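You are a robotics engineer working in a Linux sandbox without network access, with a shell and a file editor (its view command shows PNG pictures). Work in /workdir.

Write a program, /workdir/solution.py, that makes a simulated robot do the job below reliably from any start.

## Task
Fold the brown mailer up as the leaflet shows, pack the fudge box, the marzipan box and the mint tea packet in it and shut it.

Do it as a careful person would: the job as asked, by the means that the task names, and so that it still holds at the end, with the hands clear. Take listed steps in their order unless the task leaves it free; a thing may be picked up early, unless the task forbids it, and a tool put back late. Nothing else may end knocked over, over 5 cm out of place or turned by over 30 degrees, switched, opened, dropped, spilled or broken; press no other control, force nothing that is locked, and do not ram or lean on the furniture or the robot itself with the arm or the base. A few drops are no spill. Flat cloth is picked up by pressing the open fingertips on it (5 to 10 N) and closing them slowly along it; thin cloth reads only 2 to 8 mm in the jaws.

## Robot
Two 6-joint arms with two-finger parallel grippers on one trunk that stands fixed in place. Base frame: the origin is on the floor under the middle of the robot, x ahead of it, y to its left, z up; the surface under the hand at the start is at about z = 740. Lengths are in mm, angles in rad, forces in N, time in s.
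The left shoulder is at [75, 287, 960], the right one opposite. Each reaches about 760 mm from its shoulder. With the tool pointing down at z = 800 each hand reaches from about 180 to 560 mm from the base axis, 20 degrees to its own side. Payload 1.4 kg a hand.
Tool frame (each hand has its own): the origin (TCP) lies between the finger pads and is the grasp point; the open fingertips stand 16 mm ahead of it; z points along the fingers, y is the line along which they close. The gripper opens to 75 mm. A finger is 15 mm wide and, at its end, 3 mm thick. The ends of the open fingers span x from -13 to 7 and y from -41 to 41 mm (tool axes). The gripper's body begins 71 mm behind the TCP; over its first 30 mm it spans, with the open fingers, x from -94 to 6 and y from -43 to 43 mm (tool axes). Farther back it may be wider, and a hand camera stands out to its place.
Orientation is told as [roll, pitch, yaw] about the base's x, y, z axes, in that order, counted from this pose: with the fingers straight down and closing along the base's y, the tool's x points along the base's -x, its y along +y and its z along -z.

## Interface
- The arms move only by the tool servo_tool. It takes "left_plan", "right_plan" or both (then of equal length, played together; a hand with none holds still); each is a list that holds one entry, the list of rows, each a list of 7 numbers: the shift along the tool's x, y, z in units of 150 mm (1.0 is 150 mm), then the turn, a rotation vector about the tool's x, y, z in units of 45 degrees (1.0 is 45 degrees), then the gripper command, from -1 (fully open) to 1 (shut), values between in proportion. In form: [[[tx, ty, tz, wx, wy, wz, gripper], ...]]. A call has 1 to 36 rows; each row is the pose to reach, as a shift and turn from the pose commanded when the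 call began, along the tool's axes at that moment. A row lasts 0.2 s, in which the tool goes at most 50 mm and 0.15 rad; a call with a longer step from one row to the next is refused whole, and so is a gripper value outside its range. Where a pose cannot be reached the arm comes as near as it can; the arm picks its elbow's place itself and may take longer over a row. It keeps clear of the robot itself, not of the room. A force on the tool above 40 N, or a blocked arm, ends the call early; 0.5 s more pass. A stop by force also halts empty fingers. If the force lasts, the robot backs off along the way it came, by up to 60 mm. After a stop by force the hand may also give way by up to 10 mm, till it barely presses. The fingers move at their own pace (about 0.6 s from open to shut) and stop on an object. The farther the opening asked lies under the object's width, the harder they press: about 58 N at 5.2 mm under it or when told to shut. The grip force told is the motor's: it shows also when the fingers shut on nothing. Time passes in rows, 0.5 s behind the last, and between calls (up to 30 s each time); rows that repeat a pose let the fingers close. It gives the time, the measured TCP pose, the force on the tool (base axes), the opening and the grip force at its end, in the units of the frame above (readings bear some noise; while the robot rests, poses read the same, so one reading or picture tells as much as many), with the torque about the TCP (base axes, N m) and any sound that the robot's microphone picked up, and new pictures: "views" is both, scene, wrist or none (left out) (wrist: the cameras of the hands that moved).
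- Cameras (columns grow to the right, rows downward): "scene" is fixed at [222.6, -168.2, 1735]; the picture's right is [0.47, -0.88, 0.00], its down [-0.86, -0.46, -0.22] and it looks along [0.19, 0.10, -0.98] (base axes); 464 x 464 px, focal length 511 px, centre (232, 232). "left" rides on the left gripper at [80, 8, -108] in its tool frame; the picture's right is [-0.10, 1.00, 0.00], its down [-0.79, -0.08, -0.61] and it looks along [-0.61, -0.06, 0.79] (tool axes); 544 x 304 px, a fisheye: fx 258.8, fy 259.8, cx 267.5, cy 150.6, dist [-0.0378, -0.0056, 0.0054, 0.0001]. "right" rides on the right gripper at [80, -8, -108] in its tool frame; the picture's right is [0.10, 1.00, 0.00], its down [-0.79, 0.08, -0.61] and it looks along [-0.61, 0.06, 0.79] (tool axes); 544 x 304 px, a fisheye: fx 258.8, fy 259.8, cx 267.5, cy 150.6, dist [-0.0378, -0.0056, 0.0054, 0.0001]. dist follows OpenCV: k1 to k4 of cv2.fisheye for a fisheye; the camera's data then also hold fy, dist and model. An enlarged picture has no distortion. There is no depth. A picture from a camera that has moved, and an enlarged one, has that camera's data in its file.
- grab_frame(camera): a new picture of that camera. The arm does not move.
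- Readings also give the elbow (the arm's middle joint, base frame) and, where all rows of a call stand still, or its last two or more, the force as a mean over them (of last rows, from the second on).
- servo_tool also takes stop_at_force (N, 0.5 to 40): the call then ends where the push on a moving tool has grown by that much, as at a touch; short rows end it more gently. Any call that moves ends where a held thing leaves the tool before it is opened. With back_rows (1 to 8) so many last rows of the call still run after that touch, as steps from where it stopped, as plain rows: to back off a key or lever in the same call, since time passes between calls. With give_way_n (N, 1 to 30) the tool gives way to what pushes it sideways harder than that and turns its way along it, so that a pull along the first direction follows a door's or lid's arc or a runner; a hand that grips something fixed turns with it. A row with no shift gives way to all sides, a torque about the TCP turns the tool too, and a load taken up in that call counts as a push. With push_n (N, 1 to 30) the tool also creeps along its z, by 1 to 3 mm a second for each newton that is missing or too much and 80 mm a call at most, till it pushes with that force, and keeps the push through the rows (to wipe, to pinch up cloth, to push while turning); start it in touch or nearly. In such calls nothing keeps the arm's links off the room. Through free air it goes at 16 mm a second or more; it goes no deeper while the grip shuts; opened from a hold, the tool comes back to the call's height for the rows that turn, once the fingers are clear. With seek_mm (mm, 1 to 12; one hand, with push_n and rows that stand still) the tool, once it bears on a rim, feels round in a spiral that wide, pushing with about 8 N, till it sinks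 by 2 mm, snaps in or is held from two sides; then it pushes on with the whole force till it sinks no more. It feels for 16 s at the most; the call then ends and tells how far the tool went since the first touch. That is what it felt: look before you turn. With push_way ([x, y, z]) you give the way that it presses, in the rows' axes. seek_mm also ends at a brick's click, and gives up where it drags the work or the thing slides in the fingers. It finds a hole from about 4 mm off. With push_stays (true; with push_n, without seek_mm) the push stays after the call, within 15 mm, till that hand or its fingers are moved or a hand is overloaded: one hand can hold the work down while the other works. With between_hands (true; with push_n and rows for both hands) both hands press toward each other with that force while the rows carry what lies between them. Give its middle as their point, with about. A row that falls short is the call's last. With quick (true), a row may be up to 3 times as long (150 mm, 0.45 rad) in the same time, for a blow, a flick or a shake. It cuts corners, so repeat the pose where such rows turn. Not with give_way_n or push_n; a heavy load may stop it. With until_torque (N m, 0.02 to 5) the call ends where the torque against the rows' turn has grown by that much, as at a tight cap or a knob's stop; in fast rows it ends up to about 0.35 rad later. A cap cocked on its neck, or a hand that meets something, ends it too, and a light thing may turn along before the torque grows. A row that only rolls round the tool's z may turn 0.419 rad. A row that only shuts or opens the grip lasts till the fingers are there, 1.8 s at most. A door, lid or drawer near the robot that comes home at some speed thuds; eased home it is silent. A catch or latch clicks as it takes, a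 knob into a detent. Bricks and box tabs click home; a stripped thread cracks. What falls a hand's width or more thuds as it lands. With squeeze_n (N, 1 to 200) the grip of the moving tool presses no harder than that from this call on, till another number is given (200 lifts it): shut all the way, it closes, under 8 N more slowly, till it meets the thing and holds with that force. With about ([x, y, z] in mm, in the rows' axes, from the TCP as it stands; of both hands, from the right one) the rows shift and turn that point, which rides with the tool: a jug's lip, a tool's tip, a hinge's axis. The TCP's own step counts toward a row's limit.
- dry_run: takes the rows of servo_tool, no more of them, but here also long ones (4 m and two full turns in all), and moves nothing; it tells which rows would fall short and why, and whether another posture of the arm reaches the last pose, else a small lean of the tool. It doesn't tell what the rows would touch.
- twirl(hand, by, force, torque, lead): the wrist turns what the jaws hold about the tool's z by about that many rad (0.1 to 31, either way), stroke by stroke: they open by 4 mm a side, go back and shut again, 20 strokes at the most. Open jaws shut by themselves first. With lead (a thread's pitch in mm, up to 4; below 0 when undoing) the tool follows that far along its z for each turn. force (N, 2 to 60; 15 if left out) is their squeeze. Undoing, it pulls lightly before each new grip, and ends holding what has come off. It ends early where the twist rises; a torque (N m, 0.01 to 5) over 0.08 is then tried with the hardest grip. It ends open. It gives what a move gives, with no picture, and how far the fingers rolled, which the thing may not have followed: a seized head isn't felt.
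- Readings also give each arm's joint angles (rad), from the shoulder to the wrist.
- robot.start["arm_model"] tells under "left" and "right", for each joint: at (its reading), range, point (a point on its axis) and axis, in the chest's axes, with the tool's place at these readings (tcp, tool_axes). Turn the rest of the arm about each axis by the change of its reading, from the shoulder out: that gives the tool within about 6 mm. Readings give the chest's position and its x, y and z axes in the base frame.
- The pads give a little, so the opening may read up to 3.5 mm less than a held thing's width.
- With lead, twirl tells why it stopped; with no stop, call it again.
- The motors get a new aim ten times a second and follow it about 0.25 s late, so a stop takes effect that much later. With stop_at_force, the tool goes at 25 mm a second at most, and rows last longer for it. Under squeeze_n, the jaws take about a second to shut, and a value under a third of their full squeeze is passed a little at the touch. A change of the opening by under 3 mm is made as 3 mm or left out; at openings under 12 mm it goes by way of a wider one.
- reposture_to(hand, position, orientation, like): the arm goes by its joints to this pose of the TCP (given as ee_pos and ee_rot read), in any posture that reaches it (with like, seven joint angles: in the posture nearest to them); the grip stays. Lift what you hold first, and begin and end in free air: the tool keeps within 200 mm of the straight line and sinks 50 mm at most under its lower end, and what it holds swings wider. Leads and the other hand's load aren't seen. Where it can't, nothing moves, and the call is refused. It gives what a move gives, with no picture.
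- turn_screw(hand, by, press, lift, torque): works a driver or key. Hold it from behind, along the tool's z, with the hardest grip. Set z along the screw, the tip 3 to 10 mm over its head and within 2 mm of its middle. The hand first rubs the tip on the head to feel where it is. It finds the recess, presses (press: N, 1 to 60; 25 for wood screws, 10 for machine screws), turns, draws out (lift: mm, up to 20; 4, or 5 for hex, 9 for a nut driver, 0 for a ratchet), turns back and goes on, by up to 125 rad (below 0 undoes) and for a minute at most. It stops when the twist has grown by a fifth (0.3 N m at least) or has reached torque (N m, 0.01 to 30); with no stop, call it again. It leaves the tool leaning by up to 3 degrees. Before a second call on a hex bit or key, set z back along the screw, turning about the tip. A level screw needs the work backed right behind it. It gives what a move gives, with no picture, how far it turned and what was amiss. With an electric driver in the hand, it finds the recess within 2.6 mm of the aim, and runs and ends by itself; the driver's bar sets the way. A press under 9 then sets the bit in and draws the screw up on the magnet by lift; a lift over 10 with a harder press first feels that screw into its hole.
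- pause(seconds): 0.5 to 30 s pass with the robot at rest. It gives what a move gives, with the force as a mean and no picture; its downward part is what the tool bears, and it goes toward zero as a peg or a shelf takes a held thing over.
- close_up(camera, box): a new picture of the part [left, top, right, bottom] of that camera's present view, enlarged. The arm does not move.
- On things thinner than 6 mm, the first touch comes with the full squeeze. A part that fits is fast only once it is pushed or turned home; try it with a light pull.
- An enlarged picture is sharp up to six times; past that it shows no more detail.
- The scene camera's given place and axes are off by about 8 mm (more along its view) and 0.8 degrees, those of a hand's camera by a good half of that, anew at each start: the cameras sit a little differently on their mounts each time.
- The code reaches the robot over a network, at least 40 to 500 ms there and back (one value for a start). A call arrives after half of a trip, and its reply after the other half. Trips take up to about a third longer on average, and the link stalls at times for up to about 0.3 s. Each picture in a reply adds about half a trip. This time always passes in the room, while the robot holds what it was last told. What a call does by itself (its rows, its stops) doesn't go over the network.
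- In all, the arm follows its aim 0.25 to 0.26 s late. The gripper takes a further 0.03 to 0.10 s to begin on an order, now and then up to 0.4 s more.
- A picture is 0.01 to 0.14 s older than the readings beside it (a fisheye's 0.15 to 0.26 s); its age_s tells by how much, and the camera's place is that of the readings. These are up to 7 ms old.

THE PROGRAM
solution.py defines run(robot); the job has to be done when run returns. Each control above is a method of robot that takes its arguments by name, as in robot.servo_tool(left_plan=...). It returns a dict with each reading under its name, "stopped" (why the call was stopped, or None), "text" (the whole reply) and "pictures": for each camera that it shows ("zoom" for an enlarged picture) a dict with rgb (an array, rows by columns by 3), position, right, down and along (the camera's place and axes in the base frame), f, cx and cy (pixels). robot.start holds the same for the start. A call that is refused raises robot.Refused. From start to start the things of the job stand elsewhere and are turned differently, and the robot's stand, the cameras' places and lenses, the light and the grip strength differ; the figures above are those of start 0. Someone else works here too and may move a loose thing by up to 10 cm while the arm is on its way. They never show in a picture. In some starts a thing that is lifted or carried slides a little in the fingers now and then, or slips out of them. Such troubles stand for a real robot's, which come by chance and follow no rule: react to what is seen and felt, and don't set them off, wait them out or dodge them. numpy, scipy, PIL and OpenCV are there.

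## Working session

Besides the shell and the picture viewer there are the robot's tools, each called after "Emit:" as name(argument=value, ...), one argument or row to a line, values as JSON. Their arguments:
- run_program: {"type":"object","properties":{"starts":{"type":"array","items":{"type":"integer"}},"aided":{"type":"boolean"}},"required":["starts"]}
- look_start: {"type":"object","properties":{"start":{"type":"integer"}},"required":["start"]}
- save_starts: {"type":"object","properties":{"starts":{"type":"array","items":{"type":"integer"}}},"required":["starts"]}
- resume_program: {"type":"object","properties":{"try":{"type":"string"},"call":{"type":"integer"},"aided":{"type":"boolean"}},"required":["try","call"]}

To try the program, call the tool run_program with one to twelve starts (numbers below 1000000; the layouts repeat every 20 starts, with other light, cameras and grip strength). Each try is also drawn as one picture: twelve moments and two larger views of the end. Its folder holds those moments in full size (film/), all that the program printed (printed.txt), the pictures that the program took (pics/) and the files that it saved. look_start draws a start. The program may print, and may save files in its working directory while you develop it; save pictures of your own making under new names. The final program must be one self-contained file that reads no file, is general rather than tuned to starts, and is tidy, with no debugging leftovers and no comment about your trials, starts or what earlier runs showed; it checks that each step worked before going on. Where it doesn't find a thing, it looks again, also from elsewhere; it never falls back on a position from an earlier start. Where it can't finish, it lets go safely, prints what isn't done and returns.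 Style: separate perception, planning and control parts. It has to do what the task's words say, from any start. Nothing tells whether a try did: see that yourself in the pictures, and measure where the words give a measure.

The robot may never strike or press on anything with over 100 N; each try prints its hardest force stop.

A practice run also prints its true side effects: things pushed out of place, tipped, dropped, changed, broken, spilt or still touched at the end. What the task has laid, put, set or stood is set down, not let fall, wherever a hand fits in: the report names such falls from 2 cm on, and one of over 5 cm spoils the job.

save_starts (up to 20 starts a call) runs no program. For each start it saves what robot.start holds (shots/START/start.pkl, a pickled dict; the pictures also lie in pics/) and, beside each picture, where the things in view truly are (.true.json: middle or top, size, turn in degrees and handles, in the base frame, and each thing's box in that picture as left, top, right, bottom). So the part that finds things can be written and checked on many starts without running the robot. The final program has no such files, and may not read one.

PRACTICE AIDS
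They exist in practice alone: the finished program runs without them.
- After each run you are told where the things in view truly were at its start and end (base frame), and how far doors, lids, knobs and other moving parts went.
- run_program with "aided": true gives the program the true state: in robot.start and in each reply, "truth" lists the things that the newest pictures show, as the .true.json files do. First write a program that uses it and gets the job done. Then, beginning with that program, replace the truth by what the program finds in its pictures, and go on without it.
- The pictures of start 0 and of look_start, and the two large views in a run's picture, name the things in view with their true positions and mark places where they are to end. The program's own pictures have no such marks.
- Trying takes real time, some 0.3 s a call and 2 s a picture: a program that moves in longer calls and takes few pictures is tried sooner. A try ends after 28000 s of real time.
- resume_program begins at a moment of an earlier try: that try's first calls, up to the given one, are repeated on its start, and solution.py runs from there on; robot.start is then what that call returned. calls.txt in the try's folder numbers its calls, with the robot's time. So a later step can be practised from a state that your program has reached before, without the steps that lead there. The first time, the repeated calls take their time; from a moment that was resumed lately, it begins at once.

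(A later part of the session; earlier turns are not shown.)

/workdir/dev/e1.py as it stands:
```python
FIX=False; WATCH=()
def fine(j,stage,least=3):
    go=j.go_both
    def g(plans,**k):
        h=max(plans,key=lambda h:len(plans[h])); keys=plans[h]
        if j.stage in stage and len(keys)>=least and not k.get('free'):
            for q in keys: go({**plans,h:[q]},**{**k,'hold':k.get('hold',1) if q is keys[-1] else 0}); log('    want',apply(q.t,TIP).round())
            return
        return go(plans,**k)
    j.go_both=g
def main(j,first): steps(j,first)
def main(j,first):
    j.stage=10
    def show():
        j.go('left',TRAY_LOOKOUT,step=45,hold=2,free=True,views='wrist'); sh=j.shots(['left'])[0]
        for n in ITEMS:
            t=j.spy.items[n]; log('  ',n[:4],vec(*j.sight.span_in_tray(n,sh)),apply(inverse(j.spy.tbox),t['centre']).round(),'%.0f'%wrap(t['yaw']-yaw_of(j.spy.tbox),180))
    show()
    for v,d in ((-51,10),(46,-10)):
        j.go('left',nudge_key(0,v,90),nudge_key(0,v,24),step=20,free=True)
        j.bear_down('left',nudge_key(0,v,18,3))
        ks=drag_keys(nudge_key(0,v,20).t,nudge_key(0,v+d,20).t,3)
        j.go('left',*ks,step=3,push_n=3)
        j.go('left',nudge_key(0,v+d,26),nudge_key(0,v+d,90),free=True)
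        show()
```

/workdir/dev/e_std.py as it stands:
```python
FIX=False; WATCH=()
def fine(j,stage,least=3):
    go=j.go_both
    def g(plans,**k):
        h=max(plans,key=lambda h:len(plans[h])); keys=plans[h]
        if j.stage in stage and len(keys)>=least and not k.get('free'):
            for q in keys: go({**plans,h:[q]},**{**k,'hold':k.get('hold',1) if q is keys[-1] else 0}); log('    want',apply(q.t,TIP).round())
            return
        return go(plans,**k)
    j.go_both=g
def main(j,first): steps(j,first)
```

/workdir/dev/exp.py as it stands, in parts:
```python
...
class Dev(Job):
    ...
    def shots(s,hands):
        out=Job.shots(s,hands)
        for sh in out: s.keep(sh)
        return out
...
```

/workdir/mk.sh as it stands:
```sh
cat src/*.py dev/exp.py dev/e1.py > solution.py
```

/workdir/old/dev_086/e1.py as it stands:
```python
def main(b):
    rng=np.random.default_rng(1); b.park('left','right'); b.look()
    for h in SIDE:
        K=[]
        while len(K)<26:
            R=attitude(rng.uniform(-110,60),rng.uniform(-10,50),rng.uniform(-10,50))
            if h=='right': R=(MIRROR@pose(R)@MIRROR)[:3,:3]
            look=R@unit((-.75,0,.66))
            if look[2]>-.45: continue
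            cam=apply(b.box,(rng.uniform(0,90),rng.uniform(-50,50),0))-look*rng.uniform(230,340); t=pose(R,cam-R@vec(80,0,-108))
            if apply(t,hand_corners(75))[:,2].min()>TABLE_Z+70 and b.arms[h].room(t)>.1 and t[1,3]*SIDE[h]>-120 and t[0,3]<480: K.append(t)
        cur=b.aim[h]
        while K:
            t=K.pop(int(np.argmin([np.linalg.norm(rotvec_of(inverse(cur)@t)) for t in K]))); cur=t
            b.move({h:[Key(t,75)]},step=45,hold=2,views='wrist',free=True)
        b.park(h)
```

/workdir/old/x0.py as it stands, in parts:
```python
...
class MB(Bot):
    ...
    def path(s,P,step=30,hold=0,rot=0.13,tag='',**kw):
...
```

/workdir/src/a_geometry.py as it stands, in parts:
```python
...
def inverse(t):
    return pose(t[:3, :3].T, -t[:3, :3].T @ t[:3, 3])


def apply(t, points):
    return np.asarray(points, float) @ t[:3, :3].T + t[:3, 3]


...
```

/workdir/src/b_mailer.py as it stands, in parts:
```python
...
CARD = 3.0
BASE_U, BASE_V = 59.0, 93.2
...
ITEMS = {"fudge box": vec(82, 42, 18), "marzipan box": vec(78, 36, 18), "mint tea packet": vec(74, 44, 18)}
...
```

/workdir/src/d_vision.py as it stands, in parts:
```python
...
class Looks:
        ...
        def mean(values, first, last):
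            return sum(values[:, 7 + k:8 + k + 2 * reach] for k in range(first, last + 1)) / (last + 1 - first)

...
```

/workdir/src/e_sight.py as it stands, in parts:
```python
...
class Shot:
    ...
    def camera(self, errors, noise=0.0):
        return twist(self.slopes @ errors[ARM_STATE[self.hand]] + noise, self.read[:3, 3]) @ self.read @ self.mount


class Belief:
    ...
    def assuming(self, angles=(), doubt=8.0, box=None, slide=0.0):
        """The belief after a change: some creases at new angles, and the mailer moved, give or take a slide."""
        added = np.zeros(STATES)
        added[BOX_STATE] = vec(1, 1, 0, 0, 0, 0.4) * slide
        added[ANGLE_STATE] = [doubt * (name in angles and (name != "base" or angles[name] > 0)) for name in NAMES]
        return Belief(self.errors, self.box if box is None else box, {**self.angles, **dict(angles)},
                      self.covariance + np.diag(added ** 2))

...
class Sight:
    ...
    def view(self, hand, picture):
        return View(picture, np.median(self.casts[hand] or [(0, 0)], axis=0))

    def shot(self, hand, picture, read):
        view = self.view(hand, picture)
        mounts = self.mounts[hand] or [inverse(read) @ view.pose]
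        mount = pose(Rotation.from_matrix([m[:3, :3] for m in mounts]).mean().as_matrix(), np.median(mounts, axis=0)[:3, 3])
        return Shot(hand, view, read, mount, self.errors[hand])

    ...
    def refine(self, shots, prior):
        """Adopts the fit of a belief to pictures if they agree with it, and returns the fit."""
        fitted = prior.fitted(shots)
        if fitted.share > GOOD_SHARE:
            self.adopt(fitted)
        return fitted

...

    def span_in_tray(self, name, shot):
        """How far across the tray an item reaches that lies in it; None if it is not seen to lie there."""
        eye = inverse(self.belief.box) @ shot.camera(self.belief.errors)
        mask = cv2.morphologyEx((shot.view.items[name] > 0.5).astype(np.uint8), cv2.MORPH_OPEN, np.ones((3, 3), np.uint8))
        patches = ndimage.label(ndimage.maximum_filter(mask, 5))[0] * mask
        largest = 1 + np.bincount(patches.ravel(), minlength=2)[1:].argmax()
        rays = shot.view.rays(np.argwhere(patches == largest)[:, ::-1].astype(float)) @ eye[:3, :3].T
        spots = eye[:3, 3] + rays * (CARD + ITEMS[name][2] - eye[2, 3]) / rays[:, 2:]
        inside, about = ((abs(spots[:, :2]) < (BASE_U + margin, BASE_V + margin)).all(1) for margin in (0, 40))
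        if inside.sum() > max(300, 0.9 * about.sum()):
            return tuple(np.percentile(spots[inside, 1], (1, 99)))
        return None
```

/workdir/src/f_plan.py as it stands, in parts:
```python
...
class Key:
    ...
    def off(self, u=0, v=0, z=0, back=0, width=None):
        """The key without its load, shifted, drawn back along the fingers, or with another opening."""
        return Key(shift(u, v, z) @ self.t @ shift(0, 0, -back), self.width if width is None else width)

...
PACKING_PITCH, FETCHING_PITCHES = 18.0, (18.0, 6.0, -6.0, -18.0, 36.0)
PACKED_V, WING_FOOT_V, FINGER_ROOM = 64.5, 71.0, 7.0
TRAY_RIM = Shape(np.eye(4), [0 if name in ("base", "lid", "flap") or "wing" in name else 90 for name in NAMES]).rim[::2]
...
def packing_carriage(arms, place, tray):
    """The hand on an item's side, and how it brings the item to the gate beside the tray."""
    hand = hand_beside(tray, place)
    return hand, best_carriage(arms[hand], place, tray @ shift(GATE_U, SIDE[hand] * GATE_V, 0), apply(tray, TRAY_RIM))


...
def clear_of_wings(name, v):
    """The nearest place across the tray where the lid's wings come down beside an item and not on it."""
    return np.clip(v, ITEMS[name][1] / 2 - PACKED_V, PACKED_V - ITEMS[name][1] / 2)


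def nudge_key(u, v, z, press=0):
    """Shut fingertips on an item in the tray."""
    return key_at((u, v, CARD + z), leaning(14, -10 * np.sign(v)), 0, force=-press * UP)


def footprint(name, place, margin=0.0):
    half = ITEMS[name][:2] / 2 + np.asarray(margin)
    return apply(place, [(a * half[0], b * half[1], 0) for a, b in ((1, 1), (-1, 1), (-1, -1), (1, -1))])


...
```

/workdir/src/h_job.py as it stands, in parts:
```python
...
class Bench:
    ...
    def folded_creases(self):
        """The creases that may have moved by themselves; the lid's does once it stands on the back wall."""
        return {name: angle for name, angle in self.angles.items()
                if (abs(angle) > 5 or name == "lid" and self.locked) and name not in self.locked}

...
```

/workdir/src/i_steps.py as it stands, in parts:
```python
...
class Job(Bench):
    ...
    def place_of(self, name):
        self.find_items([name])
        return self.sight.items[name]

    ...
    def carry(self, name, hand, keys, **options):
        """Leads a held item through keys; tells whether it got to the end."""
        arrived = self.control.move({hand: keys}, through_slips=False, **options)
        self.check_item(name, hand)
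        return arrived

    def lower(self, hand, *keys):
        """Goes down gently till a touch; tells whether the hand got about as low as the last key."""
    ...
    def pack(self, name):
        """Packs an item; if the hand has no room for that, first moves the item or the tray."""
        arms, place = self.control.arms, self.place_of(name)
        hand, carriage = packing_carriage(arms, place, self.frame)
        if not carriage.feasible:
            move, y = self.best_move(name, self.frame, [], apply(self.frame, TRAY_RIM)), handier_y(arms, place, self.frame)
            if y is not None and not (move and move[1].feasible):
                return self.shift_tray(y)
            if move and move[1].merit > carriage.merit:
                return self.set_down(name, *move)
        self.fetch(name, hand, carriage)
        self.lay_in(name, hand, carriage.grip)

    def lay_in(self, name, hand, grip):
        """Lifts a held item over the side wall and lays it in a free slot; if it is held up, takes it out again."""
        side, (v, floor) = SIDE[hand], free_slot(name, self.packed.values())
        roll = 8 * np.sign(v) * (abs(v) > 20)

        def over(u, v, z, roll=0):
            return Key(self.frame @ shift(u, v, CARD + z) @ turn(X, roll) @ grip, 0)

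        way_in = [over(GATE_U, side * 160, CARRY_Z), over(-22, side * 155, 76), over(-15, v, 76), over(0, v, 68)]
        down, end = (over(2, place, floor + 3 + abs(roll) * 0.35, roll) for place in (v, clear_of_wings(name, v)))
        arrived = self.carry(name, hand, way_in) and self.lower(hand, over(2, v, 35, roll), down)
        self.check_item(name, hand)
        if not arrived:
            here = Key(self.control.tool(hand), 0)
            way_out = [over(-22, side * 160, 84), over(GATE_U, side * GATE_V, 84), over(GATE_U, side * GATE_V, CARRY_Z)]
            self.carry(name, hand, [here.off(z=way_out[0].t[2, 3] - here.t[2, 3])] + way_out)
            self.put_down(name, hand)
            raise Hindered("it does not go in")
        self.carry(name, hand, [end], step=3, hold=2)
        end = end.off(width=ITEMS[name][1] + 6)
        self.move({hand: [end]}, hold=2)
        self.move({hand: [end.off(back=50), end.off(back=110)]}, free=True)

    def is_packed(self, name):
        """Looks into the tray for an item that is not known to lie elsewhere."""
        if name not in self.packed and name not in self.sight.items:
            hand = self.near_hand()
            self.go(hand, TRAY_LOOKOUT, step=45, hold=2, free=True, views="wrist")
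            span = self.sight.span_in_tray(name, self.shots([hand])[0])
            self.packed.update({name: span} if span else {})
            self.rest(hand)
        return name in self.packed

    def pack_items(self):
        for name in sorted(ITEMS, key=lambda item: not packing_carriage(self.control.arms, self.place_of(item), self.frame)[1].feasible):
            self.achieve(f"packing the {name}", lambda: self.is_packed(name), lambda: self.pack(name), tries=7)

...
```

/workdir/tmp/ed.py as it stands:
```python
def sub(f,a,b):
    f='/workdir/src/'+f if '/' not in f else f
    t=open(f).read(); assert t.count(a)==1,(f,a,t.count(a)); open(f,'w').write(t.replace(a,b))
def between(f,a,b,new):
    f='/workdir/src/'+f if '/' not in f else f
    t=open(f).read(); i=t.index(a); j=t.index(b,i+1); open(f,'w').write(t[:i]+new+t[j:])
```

Emit:
resume_program(
  try="139_start13",
  call=222,
  aided=true,
)

```text
start 13: the program ran to its end; ended at 594 s after 1 calls; force stops 0; side effects: none; picture: runs/140_start13/film.png
truly, at the start (base frame, mm): brown mailer middle [328.0, 97.0, 741.0], turned -97.0 degrees; fudge box middle [485.0, 295.0, 749.0], turned 16.0 degrees; brown mailer inside top [332.0, 97.0, 743.0], turned -97.0 degrees; marzipan box middle [394.0, -239.0, 749.0], turned -155.0 degrees; mint tea packet middle [445.0, -132.0, 749.0], turned 156.0 degrees; brown mailer right inner wall middle [305.0, -96.0, 741.0], turned to 0.0 degrees (shut 90.0, open 0.0); brown mailer right wall top middle [309.0, -61.0, 741.0], turned to 0.0 degrees (shut 90.0, open 0.0); brown mailer right outer wall middle [313.0, -27.0, 741.0], turned to -0.0 degrees (shut 90.0, open 0.0); brown mailer right back ear middle [402.0, -29.0, 741.0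], turned to 0.0 degrees (shut 90.0, open 0.0); brown mailer right front ear middle [225.0, -7.0, 741.0], turned to -0.0 degrees (shut 90.0, open 0.0); brown mailer front wall middle [238.0, 108.0, 741.0], turned to 0.0 degrees (shut 90.0, open 0.0); brown mailer left outer wall middle [343.0, 221.0, 741.0], turned to -0.0 degrees (shut 90.0, open 0.0); brown mailer left front ear middle [253.0, 223.0, 741.0], turned to -0.0 degrees (shut 90.0, open 0.0); long slat middle [361.0, -303.0, 770.0], turned -180.0 degrees; brown mailer back wall middle [418.0, 86.0, 741.0], turned to -0.0 degrees (shut 90.0, open 0.0); brown mailer left wall top middle [347.0, 256.0, 741.0], turned to 0.0 degrees (shut 90.0, open 0.0)
truly, at the end (base frame, mm): brown mailer middle [381.0, 63.0, 741.0], turned -90.0 degrees; fudge box middle [377.0, 110.0, 752.0], turned -1.0 degrees; brown mailer inside top [385.0, 63.0, 743.0], turned -90.0 degrees; marzipan box middle [378.0, 63.0, 752.0], turned -179.0 degrees; mint tea packet middle [380.0, 11.0, 752.0], turned -180.0 degrees; brown mailer lid middle [441.0, 63.0, 862.0], turned to -1.3 degrees (shut 90.0, open 0.0); brown mailer front wall middle [321.0, 63.0, 773.0], turned to 89.2 degrees (shut 90.0, open 0.0); brown mailer left wall top middle [381.0, 153.0, 805.0], turned to 81.1 degrees (shut 90.0, open 0.0); brown mailer tuck flap middle [443.0, 63.0, 947.0], turned to -0.0 degrees (shut 90.0, open 0.0); brown mailer right wall top middle [381.0, -28.0, 805.0], turned to 80.5 degrees (shut 90.0, open 0.0); brown mailer left inner wall middle [381.0, 149.0, 775.0], turned to 98.1 degrees (shut 90.0, open 0.0); brown mailer left lid wing middle [441.0, 168.0, 863.0], turned to 0.1 degrees (shut 90.0, open 0.0); brown mailer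 left outer wall middle [381.0, 156.0, 773.0], turned to 89.6 degrees (shut 90.0, open 0.0); brown mailer right inner wall middle [381.0, -24.0, 775.0], turned to 98.8 degrees (shut 90.0, open 0.0); brown mailer back wall middle [440.0, 63.0, 773.0], turned to 90.0 degrees (shut 90.0, open 0.0); brown mailer right outer wall middle [381.0, -31.0, 773.0], turned to 89.6 degrees (shut 90.0, open 0.0)
truly, parts that move: brown mailer right inner wall turns from 90 (shut) to 0 (open) degrees: 0 at the start, 0 to 107.3 on the way, 98.8 at the end; brown mailer right wall top turns from 90 (shut) to 0 (open) degrees: 0 at the start, 0 to 98.6 on the way, 80.5 at the end; brown mailer right outer wall turns from 90 (shut) to 0 (open) degrees: -0 at the start, -0 to 90.4 on the way, 89.6 at the end; brown mailer right back ear turns from 90 (shut) to 0 (open) degrees: 0 at the start, 0 to 156 on the way, 89.5 at the end; brown mailer right front ear turns from 90 (shut) to 0 (open) degrees: -0 at the start, -15.8 to 144.8 on the way, 89.5 at the end; brown mailer front wall turns from 90 (shut) to 0 (open) degrees: 0 at the start, 0 to 143.6 on the way, 89.2 at the end; brown mailer left outer wall turns from 90 (shut) to 0 (open) degrees: -0 at the start, -0 to 90.5 on the way, 89.6 at the end; brown mailer left front ear turns from 90 (shut) to 0 (open) degrees: -0 at the start, -15.8 to 144.5 on the way, 89.5 at the end
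```

```bash
cd /workdir && ./lg 140 330 | head; git status 2>/dev/null | head -2; grep -n "likeliest\|clear_of_wings\|largest" src/*.py | cut -c1-120
```

```text
--- 140_start13
resume 0.7 139_start13/st stage 10
223 L[-35 8 124] F[-5 4 0] w75 M[381 63]0
 fudg [26.7 71.2] [-4 47 12] -1
 marz [-16.1 22.5] [-3 0 12] 1
!! items[n]; log(' ',n[:4],vec(*j.sight.span_in_tray(n,sh)),apply(inverse(j.spy.tbox),t['centre']).round(),'%.0f'%wrap(t['yaw']-yaw_of(j.spy.tbox),180))
 ~~~^^^^^^^^^^^^^^^^^^^^^^^^^^^^^
TypeError: <run_path>.vec() argument after * must be an iterable, not NoneType
END stage 10 cpu 0 calls 1 {'Rin': 99, 'Rtop': 80, 'Rout': 90, 'Rbe': 90, 'Rfe': 90, 'front': 89, 'Lout': 90, 'Lfe': 90, 'back': 90, 'Ltop': 81, 'Lin': 98, 'Lbe': 90, 'Rwing': -2, 'Lwing': 0, 'lid': -1, 'flap': 0}
src/d_vision.py:121:        """The likeliest offset of the edge along each normal, its clearness (0 to 1), and whether i
src/e_sight.py:262:    def likeliest(shots, priors):
src/e_sight.py:292:        largest = 1 + np.bincount(patches.ravel(), minlength=2)[1:].argmax()
src/e_sight.py:293:        rays = shot.view.rays(np.argwhere(patches == largest)[:, ::-1].astype(float)) @ eye[:3, :3].T
src/f_plan.py:298:    v = max(places, key=lambda v: room(v) - abs(v - clear_of_wings(name, v)) / 20 + v / 200)
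src/f_plan.py:302:def clear_of_wings(name, v):
src/i_steps.py:437:        down, end = (over(2, place, floor + 3 + abs(roll) * 0.35, roll) for place in (v, clear_of_win
src/i_steps.py:500:            self.sight.adopt(self.sight.likeliest(self.shots(["left"]), priors))
src/i_steps.py:537:        fit = self.sight.likeliest(self.shots([hand]), priors)
```

```bash
cd /workdir && python3 - <<'E'
import sys; sys.path.insert(0,'tmp')
from ed import *
t=open('src/e_sight.py').read(); i=t.index('    def span_in_tray')
t=t[:i]+'''    def extent_in_tray(self, name, shot):
        """From where to where, along and across the tray, an item reaches; None if it is not seen to lie in it."""
        eye = inverse(self.belief.box) @ shot.camera(self.belief.errors)
        mask = cv2.morphologyEx((shot.view.items[name] > 0.5).astype(np.uint8), cv2.MORPH_OPEN, np.ones((3, 3), np.uint8))
        patches = ndimage.label(ndimage.maximum_filter(mask, 5))[0][mask > 0]
        rays = shot.view.rays(np.argwhere(mask)[:, ::-1].astype(float)) @ eye[:3, :3].T
        spots = (eye[:3, 3] + rays * (CARD + ITEMS[name][2] - eye[2, 3]) / rays[:, 2:])[:, :2]
        inside = (abs(spots) < (BASE_U, BASE_V)).all(1)
        largest = patches == np.bincount(patches[inside], minlength=1).argmax()
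        if (largest & inside).sum() > max(300, 0.9 * largest.sum()):
            return np.percentile(spots[largest & inside], (1, 99), axis=0).T
        return None
'''
open('src/e_sight.py','w').write(t)
E
sed -i 's/vec(\*j.sight.span_in_tray(n,sh))/str(j.sight.extent_in_tray(n,sh)).replace("\\n","")/' dev/e1.py; sh mk.sh
```

```text
(no output)
```

Emit:
resume_program(
  try="139_start13",
  call=222,
  aided=true,
)

```text
start 13: the program ran to its end; ended at 617 s after 13 calls; force stops 0; side effects: none; picture: runs/141_start13/film.png
truly, at the start (base frame, mm): brown mailer middle [328.0, 97.0, 741.0], turned -97.0 degrees; fudge box middle [485.0, 295.0, 749.0], turned 16.0 degrees; brown mailer inside top [332.0, 97.0, 743.0], turned -97.0 degrees; marzipan box middle [394.0, -239.0, 749.0], turned -155.0 degrees; mint tea packet middle [445.0, -132.0, 749.0], turned 156.0 degrees; brown mailer right inner wall middle [305.0, -96.0, 741.0], turned to 0.0 degrees (shut 90.0, open 0.0); brown mailer right wall top middle [309.0, -61.0, 741.0], turned to 0.0 degrees (shut 90.0, open 0.0); brown mailer right outer wall middle [313.0, -27.0, 741.0], turned to -0.0 degrees (shut 90.0, open 0.0); brown mailer right back ear middle [402.0, -29.0, 741.0], turned to 0.0 degrees (shut 90.0, open 0.0); brown mailer right front ear middle [225.0, -7.0, 741.0], turned to -0.0 degrees (shut 90.0, open 0.0); brown mailer front wall middle [238.0, 108.0, 741.0], turned to 0.0 degrees (shut 90.0, open 0.0); brown mailer left outer wall middle [343.0, 221.0, 741.0], turned to -0.0 degrees (shut 90.0, open 0.0); brown mailer left front ear middle [253.0, 223.0, 741.0], turned to -0.0 degrees (shut 90.0, open 0.0); long slat middle [361.0, -303.0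, 770.0], turned -180.0 degrees; brown mailer back wall middle [418.0, 86.0, 741.0], turned to -0.0 degrees (shut 90.0, open 0.0); brown mailer left wall top middle [347.0, 256.0, 741.0], turned to 0.0 degrees (shut 90.0, open 0.0)
truly, at the end (base frame, mm): brown mailer middle [399.0, 53.0, 741.0], turned -84.0 degrees; fudge box middle [389.0, 99.0, 752.0], turned 5.0 degrees; brown mailer inside top [402.0, 53.0, 743.0], turned -84.0 degrees; marzipan box middle [395.0, 53.0, 752.0], turned -173.0 degrees; mint tea packet middle [402.0, 2.0, 752.0], turned -174.0 degrees; brown mailer front wall middle [339.0, 47.0, 773.0], turned to 89.4 degrees (shut 90.0, open 0.0); brown mailer left wall top middle [390.0, 143.0, 805.0], turned to 81.1 degrees (shut 90.0, open 0.0); brown mailer lid middle [461.0, 59.0, 862.0], turned to -1.5 degrees (shut 90.0, open 0.0); brown mailer left inner wall middle [390.0, 139.0, 775.0], turned to 98.1 degrees (shut 90.0, open 0.0); brown mailer left outer wall middle [389.0, 146.0, 773.0], turned to 89.6 degrees (shut 90.0, open 0.0); brown mailer tuck flap middle [465.0, 60.0, 947.0], turned to -0.2 degrees (shut 90.0, open 0.0); brown mailer left lid wing middle [450.0, 164.0, 863.0], turned to 0.1 degrees (shut 90.0, open 0.0); brown mailer right wall top middle [407.0, -37.0, 805.0], turned to 80.5 degrees (shut 90.0, open 0.0); brown mailer back wall middle [458.0, 59.0, 773.0], turned to 89.0 degrees (shut 90.0, open 0.0); brown mailer right inner wall middle [407.0, -33.0, 775.0], turned to 98.7 degrees (shut 90.0, open 0.0); brown mailer right outer wall middle [408.0, -40.0, 773.0], turned to 89.6 degrees (shut 90.0, open 0.0)
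truly, parts that move: brown mailer right inner wall turns from 90 (shut) to 0 (open) degrees: 0 at the start, 0 to 98.8 on the way, 98.7 at the end; brown mailer right wall top turns from 90 (shut) to 0 (open) degrees: 0 at the start, 0 to 80.5 on the way, 80.5 at the end; brown mailer right outer wall turns from 90 (shut) to 0 (open) degrees: -0 at the start, -0 to 89.6 on the way, 89.6 at the end; brown mailer right back ear turns from 90 (shut) to 0 (open) degrees: 0 at the start, 0 to 0 on the way, 0 at the end; brown mailer right front ear turns from 90 (shut) to 0 (open) degrees: -0 at the start, -0 to -0 on the way, -0 at the end; brown mailer front wall turns from 90 (shut) to 0 (open) degrees: 0 at the start, 0 to 89.4 on the way, 89.4 at the end; brown mailer left outer wall turns from 90 (shut) to 0 (open) degrees: -0 at the start, -0 to 89.6 on the way, 89.6 at the end; brown mailer left front ear turns from 90 (shut) to 0 (open) degrees: -0 at the start, -0 to -0 on the way, -0 at the end
```

```bash
cd /workdir && ./lg "" 200 | head -40
```

```text
--- 141_start13
resume 0.7 139_start13/st stage 10
223 L[-34 8 123] F[-5 5 0] w75 M[381 63]0
 fudg [[-31.3 39.3] [26.7 71.2]] [-4 47 12] -1
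 marz [[-38.2 37] [-16 22.4]] [-3 0 12] 1
 mint [[-31 34.7] [-70.6 -25]] [-1 -52 12] 0
224 L[0 -47 28] F[-1 0 2] w0 M[391 59]4 lid=-3
225 L[-1 -48 22] F[-6 5 8] w0
226 L[-1 -49 23] F[-3 3 6] w0
227 L[1 -42 22] F[2 -5 6] w0 M[392 61]4
228 L[2 -44 86] F[4 -2 -3] w0 M[394 61]5 lid=-2
229 L[-27 5 122] F[5 -5 0] w75
 fudg [[-21 47.1] [23.7 68.9]] [-4 47 12] -1
 marz [[-24.2 48.7] [-21 20.2]] [-3 0 12] 1
 mint [[-14.4 49.9] [-75.1 -27.3]] [-1 -52 12] 0
230 L[-3 46 28] F[-2 0 3] w0 lid=-3
231 L[-2 46 23] F[-7 3 6] w0 M[395 61]5
232 L[-2 46 23] F[-1 0 6] w0
233 L[0 31 23] F[-3 5 5] w0 M[399 53]6
234 L[0 36 90] F[-1 0 -3] w0 lid=-2
235 L[-29 10 122] F[5 -4 -1] w75
 fudg [[-16.8 49] [13.3 59.4]] [-5 47 12] -1
 marz [[-18.6 52.2] [-31.5 11.4]] [-4 0 12] 1
 mint [[-8 54.5] [-84.4 -35.9]] [-2 -51 12] 0
END stage 10 cpu 0 calls 13 {'Rin': 99, 'Rtop': 80, 'Rout': 90, 'Rbe': 90, 'Rfe': 90, 'front': 89, 'Lout': 90, 'Lfe': 90, 'back': 89, 'Ltop': 81, 'Lin': 98, 'Lbe': 90, 'Rwing': -1, 'Lwing': 0, 'lid':
```

```bash
cd /workdir && python3 - <<'E'
import sys; sys.path.insert(0,'tmp')
from ed import *
sub('src/e_sight.py','''    def extent_in_tray(self, name, shot):
        """From where to where, along and across the tray, an item reaches; None if it is not seen to lie in it."""''','''    def span_in_tray(self, name, shot):
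        """How far across the tray an item reaches that lies in it; None if it is not seen to lie there."""''')
sub('src/e_sight.py','return np.percentile(spots[largest & inside], (1, 99), axis=0).T','return tuple(np.percentile(spots[largest & inside, 1], (1, 99)))')
between('src/f_plan.py','def nudge_key(','def footprint(','')
sub('src/f_plan.py','PACKED_V, WING_FOOT_V, FINGER_ROOM = 64.5, 71.0, 7.0','PACKED_V, FINGER_ROOM = 64.5, 7.0')
sub('src/i_steps.py','''            span = self.sight.span_in_tray(name, self.shots([hand])[0])
''','''            shots = self.shots([hand])
            self.sight.refine(shots, self.sight.belief.assuming(self.folded_creases(), 2, slide=2))
            span = self.sight.span_in_tray(name, shots[0])
''')
E
cp dev/e_std.py dev/e1.py; sh mk.sh
```

```text
(no output)
```

Emit:
resume_program(
  try="139_start13",
  call=185,
  aided=true,
)

```text
start 13: the program ran to its end; ended at 867 s after 150 calls; force stops 0; side effects: none; picture: runs/142_start13/film.png
truly, at the start (base frame, mm): brown mailer middle [328.0, 97.0, 741.0], turned -97.0 degrees; fudge box middle [485.0, 295.0, 749.0], turned 16.0 degrees; brown mailer inside top [332.0, 97.0, 743.0], turned -97.0 degrees; marzipan box middle [394.0, -239.0, 749.0], turned -155.0 degrees; mint tea packet middle [445.0, -132.0, 749.0], turned 156.0 degrees; brown mailer right inner wall middle [305.0, -96.0, 741.0], turned to 0.0 degrees (shut 90.0, open 0.0); brown mailer right wall top middle [309.0, -61.0, 741.0], turned to 0.0 degrees (shut 90.0, open 0.0); brown mailer right outer wall middle [313.0, -27.0, 741.0], turned to -0.0 degrees (shut 90.0, open 0.0); brown mailer right back ear middle [402.0, -29.0, 741.0], turned to 0.0 degrees (shut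 90.0, open 0.0); brown mailer right front ear middle [225.0, -7.0, 741.0], turned to -0.0 degrees (shut 90.0, open 0.0); brown mailer front wall middle [238.0, 108.0, 741.0], turned to 0.0 degrees (shut 90.0, open 0.0); brown mailer left outer wall middle [343.0, 221.0, 741.0], turned to -0.0 degrees (shut 90.0, open 0.0); brown mailer left front ear middle [253.0, 223.0, 741.0], turned to -0.0 degrees (shut 90.0, open 0.0); long slat middle [361.0, -303.0, 770.0], turned -180.0 degrees; brown mailer back wall middle [418.0, 86.0, 741.0], turned to -0.0 degrees (shut 90.0, open 0.0); brown mailer left wall top middle [347.0, 256.0, 741.0], turned to 0.0 degrees (shut 90.0, open 0.0)
truly, at the end (base frame, mm): brown mailer middle [352.0, 28.0, 741.0], turned -89.0 degrees; brown mailer left wall top middle [350.0, 118.0, 805.0], turned to 81.0 degrees (shut 90.0, open 0.0); brown mailer right wall top middle [353.0, -62.0, 805.0], turned to 88.8 degrees (shut 90.0, open 0.0); long slat middle [361.0, -302.0, 770.0], turned -180.0 degrees; brown mailer left outer wall middle [350.0, 121.0, 773.0], turned to 89.6 degrees (shut 90.0, open 0.0); brown mailer left inner wall middle [350.0, 114.0, 775.0], turned to 98.2 degrees (shut 90.0, open 0.0); brown mailer right outer wall middle [353.0, -66.0, 773.0], turned to 89.6 degrees (shut 90.0, open 0.0); brown mailer right inner wall middle [353.0, -59.0, 774.0], turned to 90.5 degrees (shut 90.0, open 0.0); brown mailer right lid wing middle [354.0, -51.0, 779.0], turned to 97.2 degrees (shut 90.0, open 0.0); short slat middle [361.0, -343.0, 770.0], turned -180.0 degrees; long slat middle [361.0, -383.0, 770.0], turned -180.0 degrees; brown mailer lid middle [352.0, 28.0, 802.0], turned to 91.5 degrees (shut 90.0, open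 0.0); slat stand middle [361.0, -363.0, 752.0], turned -90.0 degrees; brown mailer front wall middle [292.0, 27.0, 773.0], turned to 89.3 degrees (shut 90.0, open 0.0); brown mailer tuck flap middle [296.0, 27.0, 772.0], turned to 88.1 degrees (shut 90.0, open 0.0); brown mailer back wall middle [410.0, 29.0, 773.0], turned to 90.8 degrees (shut 90.0, open 0.0)
truly, parts that move: brown mailer right inner wall turns from 90 (shut) to 0 (open) degrees: 0 at the start, 0 to 107.3 on the way, 90.5 at the end; brown mailer right wall top turns from 90 (shut) to 0 (open) degrees: 0 at the start, 0 to 98.6 on the way, 88.8 at the end; brown mailer right outer wall turns from 90 (shut) to 0 (open) degrees: -0 at the start, -0 to 90.4 on the way, 89.6 at the end; brown mailer right back ear turns from 90 (shut) to 0 (open) degrees: 0 at the start, 0 to 156 on the way, 89.5 at the end; brown mailer right front ear turns from 90 (shut) to 0 (open) degrees: -0 at the start, -15.8 to 144.8 on the way, 89.5 at the end; brown mailer front wall turns from 90 (shut) to 0 (open) degrees: 0 at the start, 0 to 143.6 on the way, 89.3 at the end; brown mailer left outer wall turns from 90 (shut) to 0 (open) degrees: -0 at the start, -0 to 90.5 on the way, 89.6 at the end; brown mailer left front ear turns from 90 (shut) to 0 (open) degrees: -0 at the start, -15.8 to 144.5 on the way, 89.5 at the end
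```

```bash
cd /workdir && ./lg "" 150 10-10 | grep -v "w75" | head -60; ./sm | cut -c1-900
```

```text
--- 142_start13
resume 0.7 139_start13/st stage 9
== 10 pack the items
fetch fudg [1 -1] 0 at [486 294] yaw 16 merit 1.16 pitch 18 to [355 262]
232 L[90 231 47] F[0 -1 2] w68
233 L[92 230 4] F[0 -1 3] w68
234 L[92 231 3] F[-1 0 2] w41/10
235 L[91 232 27] F[0 0 -4] w41/11
236 L[-44 207 28] F[5 -2 -4] w41/11
237 L[-17 42 69] F[-5 4 0] w41/11
238 L[-18 44 10] F[-1 1 6] w40/10
239 L[-18 44 10] F[-2 2 7] w40/11
240 L[-17 44 11] F[1 0 -1] w48
241 L[-50 27 109] F[1 1 -3] w48
S@242 n2 sh0.92 d[0 -2]0.4
packed? fudg [21 64.6] (array([-2., 42., 12]), '1', 0)
fetch marz [0 1] 0 at [394 -238] yaw 25 merit 1.16 pitch 18 to [357 -149]
246 R[-2 -303 48] F[0 1 2] w62
247 R[-3 -304 4] F[0 1 3] w62
248 R[-4 -304 3] F[0 0 1] w35/13
249 R[-1 -303 31] F[0 -1 -4] w35/12
250 R[-41 -206 33] F[-3 -3 0] w35/14
251 R[-17 -2 73] F[-5 -6 0] w35/13
252 R[-15 -5 10] F[0 0 2] w35/13
253 R[-15 -5 9] F[-2 -3 3] w35/13
254 R[-15 -5 9] F[-3 -3 2] w42
255 R[-47 -3 109] F[0 0 -3] w42
S@256 n2 sh0.91 d[1 -1]0.7
packed? marz [-24 13.8] (array([0., -6., 12]), '1', 0)
fetch mint [0 2] 1 at [513 -158] yaw 0 merit 1.13 pitch 18 to [359 -148]
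260 R[113 -214 49] F[-1 0 2] w70
261 R[114 -215 5] F[0 0 2] w70
262 R[113 -216 3] F[0 0 0] w44/8
263 R[114 -216 28] F[0 0 -4] w44/8
264 R[-45 -206 29] F[3 2 -2] w44/8
265 R[-16 -53 73] F[-4 -4 1] w44/8
266 R[-17 -53 13] F[-2 -1 6] w43/7 M[380 56]1
267 R[-17 -50 12] F[-4 -7 4] w44/7 M[380 58]1
268 R[-16 -50 13] F[0 0 0] w50 M[380 57]1
269 R[-47 -30 109] F[2 0 -3] w50 M[380 56]1
S@270 n2 sh0.93 d[1 1]0.4
packed? mint [-71.8 -25.5] (array([1., -50., 12]), '-3', 0)
--- 142_start13 [9] @208 @230 [10] @242 packed? fudg [21 64.6] (array([-2., 42., 12]), '1', 0) @256 packed? marz [-24 13.8] (array([0., -6., 12]), '1', 0) @270 packed? mint [-71.8 -25.5] (array([1., -50., 12]), '-3', 0) [11] @286 flap=56 lid=3 [12] @301n6 Rwing=99 [13] @313 Lwing=101 Lwing:101/97 [14] shut? False -1.1~1.0 sh0.90 0.6 @333n6 lid=89 Lwing:100/96 shut? True 88.5~1.1 sh0.95 91.5 
END stage 14 cpu 18 calls 150 {'Rin': 90
```

```bash
cd /workdir && python3 - <<'E'
import sys; sys.path.insert(0,'tmp')
from ed import *
sub('src/i_steps.py','''        down, end = (over(2, place, floor + 3 + abs(roll) * 0.35, roll) for place in (v, clear_of_wings(name, v)))
        arrived = self.carry(name, hand, way_in) and self.lower(hand, over(2, v, 35, roll), down)
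''','''        low, goal = floor + 3 + 0.35 * abs(roll), clear_of_wings(name, v)
        arrived = self.carry(name, hand, way_in) and self.lower(hand, over(2, v, 35, roll), over(2, v, low + 6, roll))
''')
sub('src/i_steps.py','''        self.carry(name, hand, [end], step=3, hold=2)
        end = end.off(width=ITEMS[name][1] + 6)
''','''        end = over(2, goal, low, roll)
        self.carry(name, hand, [over(2, goal + 1.5 * np.sign(goal - v), low + 6, roll)] * 3 + [end], step=3)
        end = end.off(width=ITEMS[name][1] + 6)
''')
E
sed -n '/def lay_in/,/def is_packed/p' src/i_steps.py; cp dev/e_std.py dev/e1.py; echo 'def main(j,first): steps(j,10,10)' >> dev/e1.py; sh mk.sh
```

```text
    def lay_in(self, name, hand, grip):
        """Lifts a held item over the side wall and lays it in a free slot; if it is held up, takes it out again."""
        side, (v, floor) = SIDE[hand], free_slot(name, self.packed.values())
        roll = 8 * np.sign(v) * (abs(v) > 20)

        def over(u, v, z, roll=0):
            return Key(self.frame @ shift(u, v, CARD + z) @ turn(X, roll) @ grip, 0)

        way_in = [over(GATE_U, side * 160, CARRY_Z), over(-22, side * 155, 76), over(-15, v, 76), over(0, v, 68)]
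        low, goal = floor + 3 + 0.35 * abs(roll), clear_of_wings(name, v)
        arrived = self.carry(name, hand, way_in) and self.lower(hand, over(2, v, 35, roll), over(2, v, low + 6, roll))
        self.check_item(name, hand)
        if not arrived:
            here = Key(self.control.tool(hand), 0)
            way_out = [over(-22, side * 160, 84), over(GATE_U, side * GATE_V, 84), over(GATE_U, side * GATE_V, CARRY_Z)]
            self.carry(name, hand, [here.off(z=way_out[0].t[2, 3] - here.t[2, 3])] + way_out)
            self.put_down(name, hand)
            raise Hindered("it does not go in")
        end = over(2, goal, low, roll)
        self.carry(name, hand, [over(2, goal + 1.5 * np.sign(goal - v), low + 6, roll)] * 3 + [end], step=3)
        end = end.off(width=ITEMS[name][1] + 6)
        self.move({hand: [end]}, hold=2)
        self.move({hand: [end.off(back=50), end.off(back=110)]}, free=True)

    def is_packed(self, name):
```

Emit:
resume_program(
  try="142_start13",
  call=256,
  aided=true,
)

```text
start 13: the program ran to its end; ended at 697 s after 28 calls; force stops 0; side effects: none; picture: runs/143_start13/film.png
truly, at the start (base frame, mm): brown mailer middle [328.0, 97.0, 741.0], turned -97.0 degrees; fudge box middle [485.0, 295.0, 749.0], turned 16.0 degrees; brown mailer inside top [332.0, 97.0, 743.0], turned -97.0 degrees; marzipan box middle [394.0, -239.0, 749.0], turned -155.0 degrees; mint tea packet middle [445.0, -132.0, 749.0], turned 156.0 degrees; brown mailer right inner wall middle [305.0, -96.0, 741.0], turned to 0.0 degrees (shut 90.0, open 0.0); brown mailer right wall top middle [309.0, -61.0, 741.0], turned to 0.0 degrees (shut 90.0, open 0.0); brown mailer right outer wall middle [313.0, -27.0,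 741.0], turned to -0.0 degrees (shut 90.0, open 0.0); brown mailer right back ear middle [402.0, -29.0, 741.0], turned to 0.0 degrees (shut 90.0, open 0.0); brown mailer right front ear middle [225.0, -7.0, 741.0], turned to -0.0 degrees (shut 90.0, open 0.0); brown mailer front wall middle [238.0, 108.0, 741.0], turned to 0.0 degrees (shut 90.0, open 0.0); brown mailer left outer wall middle [343.0, 221.0, 741.0], turned to -0.0 degrees (shut 90.0, open 0.0); brown mailer left front ear middle [253.0, 223.0, 741.0], turned to -0.0 degrees (shut 90.0, open 0.0); long slat middle [361.0, -303.0, 770.0], turned -180.0 degrees; brown mailer back wall middle [418.0, 86.0, 741.0], turned to -0.0 degrees (shut 90.0, open 0.0); brown mailer left wall top middle [347.0, 256.0, 741.0], turned to 0.0 degrees (shut 90.0, open 0.0)
truly, at the end (base frame, mm): brown mailer middle [380.0, 59.0, 741.0], turned -90.0 degrees; fudge box middle [378.0, 103.0, 752.0], turned 0.0 degrees; brown mailer inside top [384.0, 59.0, 743.0], turned -90.0 degrees; marzipan box middle [380.0, 53.0, 752.0], turned -179.0 degrees; mint tea packet middle [379.0, 53.0, 770.0], turned -180.0 degrees; brown mailer right lid wing middle [441.0, -46.0, 863.0], turned to -1.4 degrees (shut 90.0, open 0.0); brown mailer left lid wing middle [440.0, 165.0, 863.0], turned to 0.1 degrees (shut 90.0, open 0.0); brown mailer right wall top middle [381.0, -31.0, 805.0], turned to 88.9 degrees (shut 90.0, open 0.0); brown mailer left wall top middle [380.0, 149.0, 805.0], turned to 81.1 degrees (shut 90.0, open 0.0); brown mailer right outer wall middle [381.0, -34.0, 773.0], turned to 89.6 degrees (shut 90.0, open 0.0); brown mailer left outer wall middle [380.0, 153.0, 773.0], turned to 89.6 degrees (shut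 90.0, open 0.0); brown mailer left inner wall middle [380.0, 146.0, 775.0], turned to 98.2 degrees (shut 90.0, open 0.0); long slat middle [361.0, -302.0, 770.0], turned -180.0 degrees; short slat middle [361.0, -343.0, 770.0], turned -180.0 degrees; brown mailer tuck flap middle [441.0, 59.0, 947.0], turned to -0.0 degrees (shut 90.0, open 0.0); brown mailer lid middle [440.0, 59.0, 862.0], turned to -0.7 degrees (shut 90.0, open 0.0)
truly, parts that move: brown mailer right inner wall turns from 90 (shut) to 0 (open) degrees: 0 at the start, 0 to 107.3 on the way, 90.5 at the end; brown mailer right wall top turns from 90 (shut) to 0 (open) degrees: 0 at the start, 0 to 98.6 on the way, 88.9 at the end; brown mailer right outer wall turns from 90 (shut) to 0 (open) degrees: -0 at the start, -0 to 90.4 on the way, 89.6 at the end; brown mailer right back ear turns from 90 (shut) to 0 (open) degrees: 0 at the start, 0 to 156 on the way, 89.5 at the end; brown mailer right front ear turns from 90 (shut) to 0 (open) degrees: -0 at the start, -15.8 to 144.8 on the way, 89.5 at the end; brown mailer front wall turns from 90 (shut) to 0 (open) degrees: 0 at the start, 0 to 143.6 on the way, 89.5 at the end; brown mailer left outer wall turns from 90 (shut) to 0 (open) degrees: -0 at the start, -0 to 90.5 on the way, 89.6 at the end; brown mailer left front ear turns from 90 (shut) to 0 (open) degrees: -0 at the start, -15.8 to 144.5 on the way, 89.5 at the end
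```

```bash
cd /workdir && ./lg "" 150 10-10 | grep -v "w75" | head -40
```

```text
--- 143_start13
resume 0.4 142_start13/st stage 10
== 10 pack the items
fetch mint [0 2] 1 at [513 -158] yaw 0 merit 1.13 pitch 18 to [359 -148]
262 R[113 -218 49] F[-7 -2 1] w70
263 R[112 -216 5] F[-1 0 2] w70
264 R[113 -216 4] F[-6 -2 3] w43/7
265 R[114 -216 28] F[2 1 -4] w43/7
266 R[-46 -205 30] F[5 2 -3] w43/7
267 R[-17 -4 74] F[-6 -7 0] w43/6
268 R[-17 -7 16] F[-1 0 9] w44/8
269 R[-16 -7 12] F[-1 1 9] w44/8
270 R[-17 -6 13] F[-1 -1 0] w50 M[380 59]0
271 R[-48 -5 109] F[3 5 -1] w50
S@272 n2 sh0.92 d[1 0]0.5
packed? mint [-31.2 16.4] (array([-1., -6., 30]), '0', 0)
fetch marz [3 -3] 2 at [383 50] yaw 3 merit 0.05 pitch 18 to [358 -147]
!! packing the marzipan box: it is not where it was
S@277 n2 sh0.93 d[1 -1]0.5
packed? marz False (array([0., -6., 12]), '1', 0)
!! ~~~~~~~~~~~~~^^^^^^
 File "solution.py", line 1939, in place_of
 self.find_items([name])
 ~~~~~~~~~~~~~~~^^^^^^^^
 File "solution.py", line 1936, in find_items
 raise Unfinished(f"the {name} was not found")
<run_path>.Unfinished: the marzipan box was not found
END stage 10 cpu 4 calls 28 {'Rin': 90, 'Rtop': 89, 'Rout': 90, 'Rbe': 90, 'Rfe': 90, 'front': 90, 'Lout': 90, 'Lfe': 90, 'back': 90, 'Ltop': 81, 'Lin
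```

```bash
cd /workdir && python3 - <<'E'
import sys; sys.path.insert(0,'tmp')
from ed import *
sub('src/i_steps.py','''        hand, carriage = packing_carriage(arms, place, self.frame)
        if not carriage.feasible:''','''        corners = apply(inverse(self.frame), footprint(name, place))
        if (abs(corners.mean(0)[:2]) < (BASE_U, BASE_V)).all():
            self.packed[name] = corners[:, 1].min(), corners[:, 1].max()
            return
        hand, carriage = packing_carriage(arms, place, self.frame)
        if not carriage.feasible:''')
sub('src/i_steps.py','''        for name in sorted(ITEMS, key=lambda item: not packing_carriage(self.control.arms, self.place_of(item), self.frame)[1].feasible):
''','''        def awkward(item):
            return not (self.is_packed(item) or packing_carriage(self.control.arms, self.place_of(item), self.frame)[1].feasible)

        for name in sorted(ITEMS, key=awkward):
''')
E
sh mk.sh
```

```text
(no output)
```

Emit:
resume_program(
  try="142_start13",
  call=256,
  aided=true,
)

```text
start 13: the program ran to its end; ended at 667 s after 16 calls; force stops 0; side effects: none; picture: runs/144_start13/film.png
truly, at the start (base frame, mm): brown mailer middle [328.0, 97.0, 741.0], turned -97.0 degrees; fudge box middle [485.0, 295.0, 749.0], turned 16.0 degrees; brown mailer inside top [332.0, 97.0, 743.0], turned -97.0 degrees; marzipan box middle [394.0, -239.0, 749.0], turned -155.0 degrees; mint tea packet middle [445.0, -132.0, 749.0], turned 156.0 degrees; brown mailer right inner wall middle [305.0, -96.0, 741.0], turned to 0.0 degrees (shut 90.0, open 0.0); brown mailer right wall top middle [309.0, -61.0, 741.0], turned to 0.0 degrees (shut 90.0, open 0.0); brown mailer right outer wall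 middle [313.0, -27.0, 741.0], turned to -0.0 degrees (shut 90.0, open 0.0); brown mailer right back ear middle [402.0, -29.0, 741.0], turned to 0.0 degrees (shut 90.0, open 0.0); brown mailer right front ear middle [225.0, -7.0, 741.0], turned to -0.0 degrees (shut 90.0, open 0.0); brown mailer front wall middle [238.0, 108.0, 741.0], turned to 0.0 degrees (shut 90.0, open 0.0); brown mailer left outer wall middle [343.0, 221.0, 741.0], turned to -0.0 degrees (shut 90.0, open 0.0); brown mailer left front ear middle [253.0, 223.0, 741.0], turned to -0.0 degrees (shut 90.0, open 0.0); long slat middle [361.0, -303.0, 770.0], turned -180.0 degrees; brown mailer back wall middle [418.0, 86.0, 741.0], turned to -0.0 degrees (shut 90.0, open 0.0); brown mailer left wall top middle [347.0, 256.0, 741.0], turned to 0.0 degrees (shut 90.0, open 0.0)
truly, at the end (base frame, mm): brown mailer middle [380.0, 57.0, 741.0], turned -90.0 degrees; fudge box middle [377.0, 102.0, 752.0], turned -1.0 degrees; brown mailer inside top [384.0, 57.0, 743.0], turned -90.0 degrees; marzipan box middle [381.0, 62.0, 752.0], turned 179.0 degrees; mint tea packet middle [381.0, 11.0, 752.0], turned 179.0 degrees; brown mailer left lid wing middle [439.0, 163.0, 863.0], turned to 0.1 degrees (shut 90.0, open 0.0); brown mailer right lid wing middle [441.0, -48.0, 863.0], turned to -1.4 degrees (shut 90.0, open 0.0); brown mailer right wall top middle [381.0, -33.0, 805.0], turned to 88.9 degrees (shut 90.0, open 0.0); brown mailer left wall top middle [379.0, 148.0, 805.0], turned to 81.1 degrees (shut 90.0, open 0.0); brown mailer right outer wall middle [381.0, -36.0, 773.0], turned to 89.6 degrees (shut 90.0, open 0.0); brown mailer left outer wall middle [379.0, 151.0, 773.0], turned to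 89.6 degrees (shut 90.0, open 0.0); brown mailer right inner wall middle [381.0, -29.0, 774.0], turned to 90.5 degrees (shut 90.0, open 0.0); brown mailer left inner wall middle [380.0, 144.0, 775.0], turned to 98.2 degrees (shut 90.0, open 0.0); long slat middle [361.0, -302.0, 770.0], turned -180.0 degrees; brown mailer tuck flap middle [441.0, 58.0, 947.0], turned to -0.0 degrees (shut 90.0, open 0.0); short slat middle [361.0, -343.0, 770.0], turned -180.0 degrees
truly, parts that move: brown mailer right inner wall turns from 90 (shut) to 0 (open) degrees: 0 at the start, 0 to 90.5 on the way, 90.5 at the end; brown mailer right wall top turns from 90 (shut) to 0 (open) degrees: 0 at the start, 0 to 88.9 on the way, 88.9 at the end; brown mailer right outer wall turns from 90 (shut) to 0 (open) degrees: -0 at the start, -0 to 89.6 on the way, 89.6 at the end; brown mailer right back ear turns from 90 (shut) to 0 (open) degrees: 0 at the start, 0 to 0 on the way, 0 at the end; brown mailer right front ear turns from 90 (shut) to 0 (open) degrees: -0 at the start, -0 to -0 on the way, -0 at the end; brown mailer front wall turns from 90 (shut) to 0 (open) degrees: 0 at the start, 0 to 89.5 on the way, 89.5 at the end; brown mailer left outer wall turns from 90 (shut) to 0 (open) degrees: -0 at the start, -0 to 89.6 on the way, 89.6 at the end; brown mailer left front ear turns from 90 (shut) to 0 (open) degrees: -0 at the start, -0 to -0 on the way, -0 at the end
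```

```bash
cd /workdir && ./lg "" 150 10-10 | grep -v "w75" | head -40
```

```text
--- 144_start13
resume 0.4 142_start13/st stage 10
== 10 pack the items
packed? marz [-24.1 13.8] (array([0., -6., 12]), '1', 0)
fetch mint [0 2] 1 at [513 -158] yaw 0 merit 1.13 pitch 18 to [359 -148]
260 R[113 -213 49] F[-1 0 2] w70
261 R[113 -215 5] F[0 0 3] w70
262 R[113 -215 4] F[0 1 1] w44/8
263 R[114 -215 28] F[0 0 -4] w44/8
264 R[-45 -205 29] F[5 3 -2] w44/8
265 R[-16 -53 73] F[-5 -5 0] w44/8
266 R[-17 -53 17] F[0 0 3] w44/7 M[380 57]0
267 R[-16 -46 13] F[0 -1 4] w44/7
268 R[-15 -45 11] F[2 1 2] w50
269 R[-48 -29 110] F[0 -1 -3] w50
S@270 n2 sh0.93 d[1 0]0.8
packed? mint [-68 -22.7] (array([1., -46., 12]), '-1', 0)
END stage 10 cpu 0 calls 16 {'Rin': 90, 'Rtop': 89, 'Rout': 90, 'Rbe': 90, 'Rfe': 90, 'front': 90, 'Lout': 90, 'Lfe': 90, 'back': 90, 'Ltop': 81, 'Lin
```

```bash
cd /workdir && python3 - <<'E'
import sys; sys.path.insert(0,'tmp')
from ed import *
sub('src/i_steps.py','[end.off(back=50), end.off(back=110)]','[end.off(u=-7, z=24), end.off(back=60), end.off(back=110)]')
E
cp dev/e_std.py dev/e1.py; sh mk.sh
```

```text
(no output)
```

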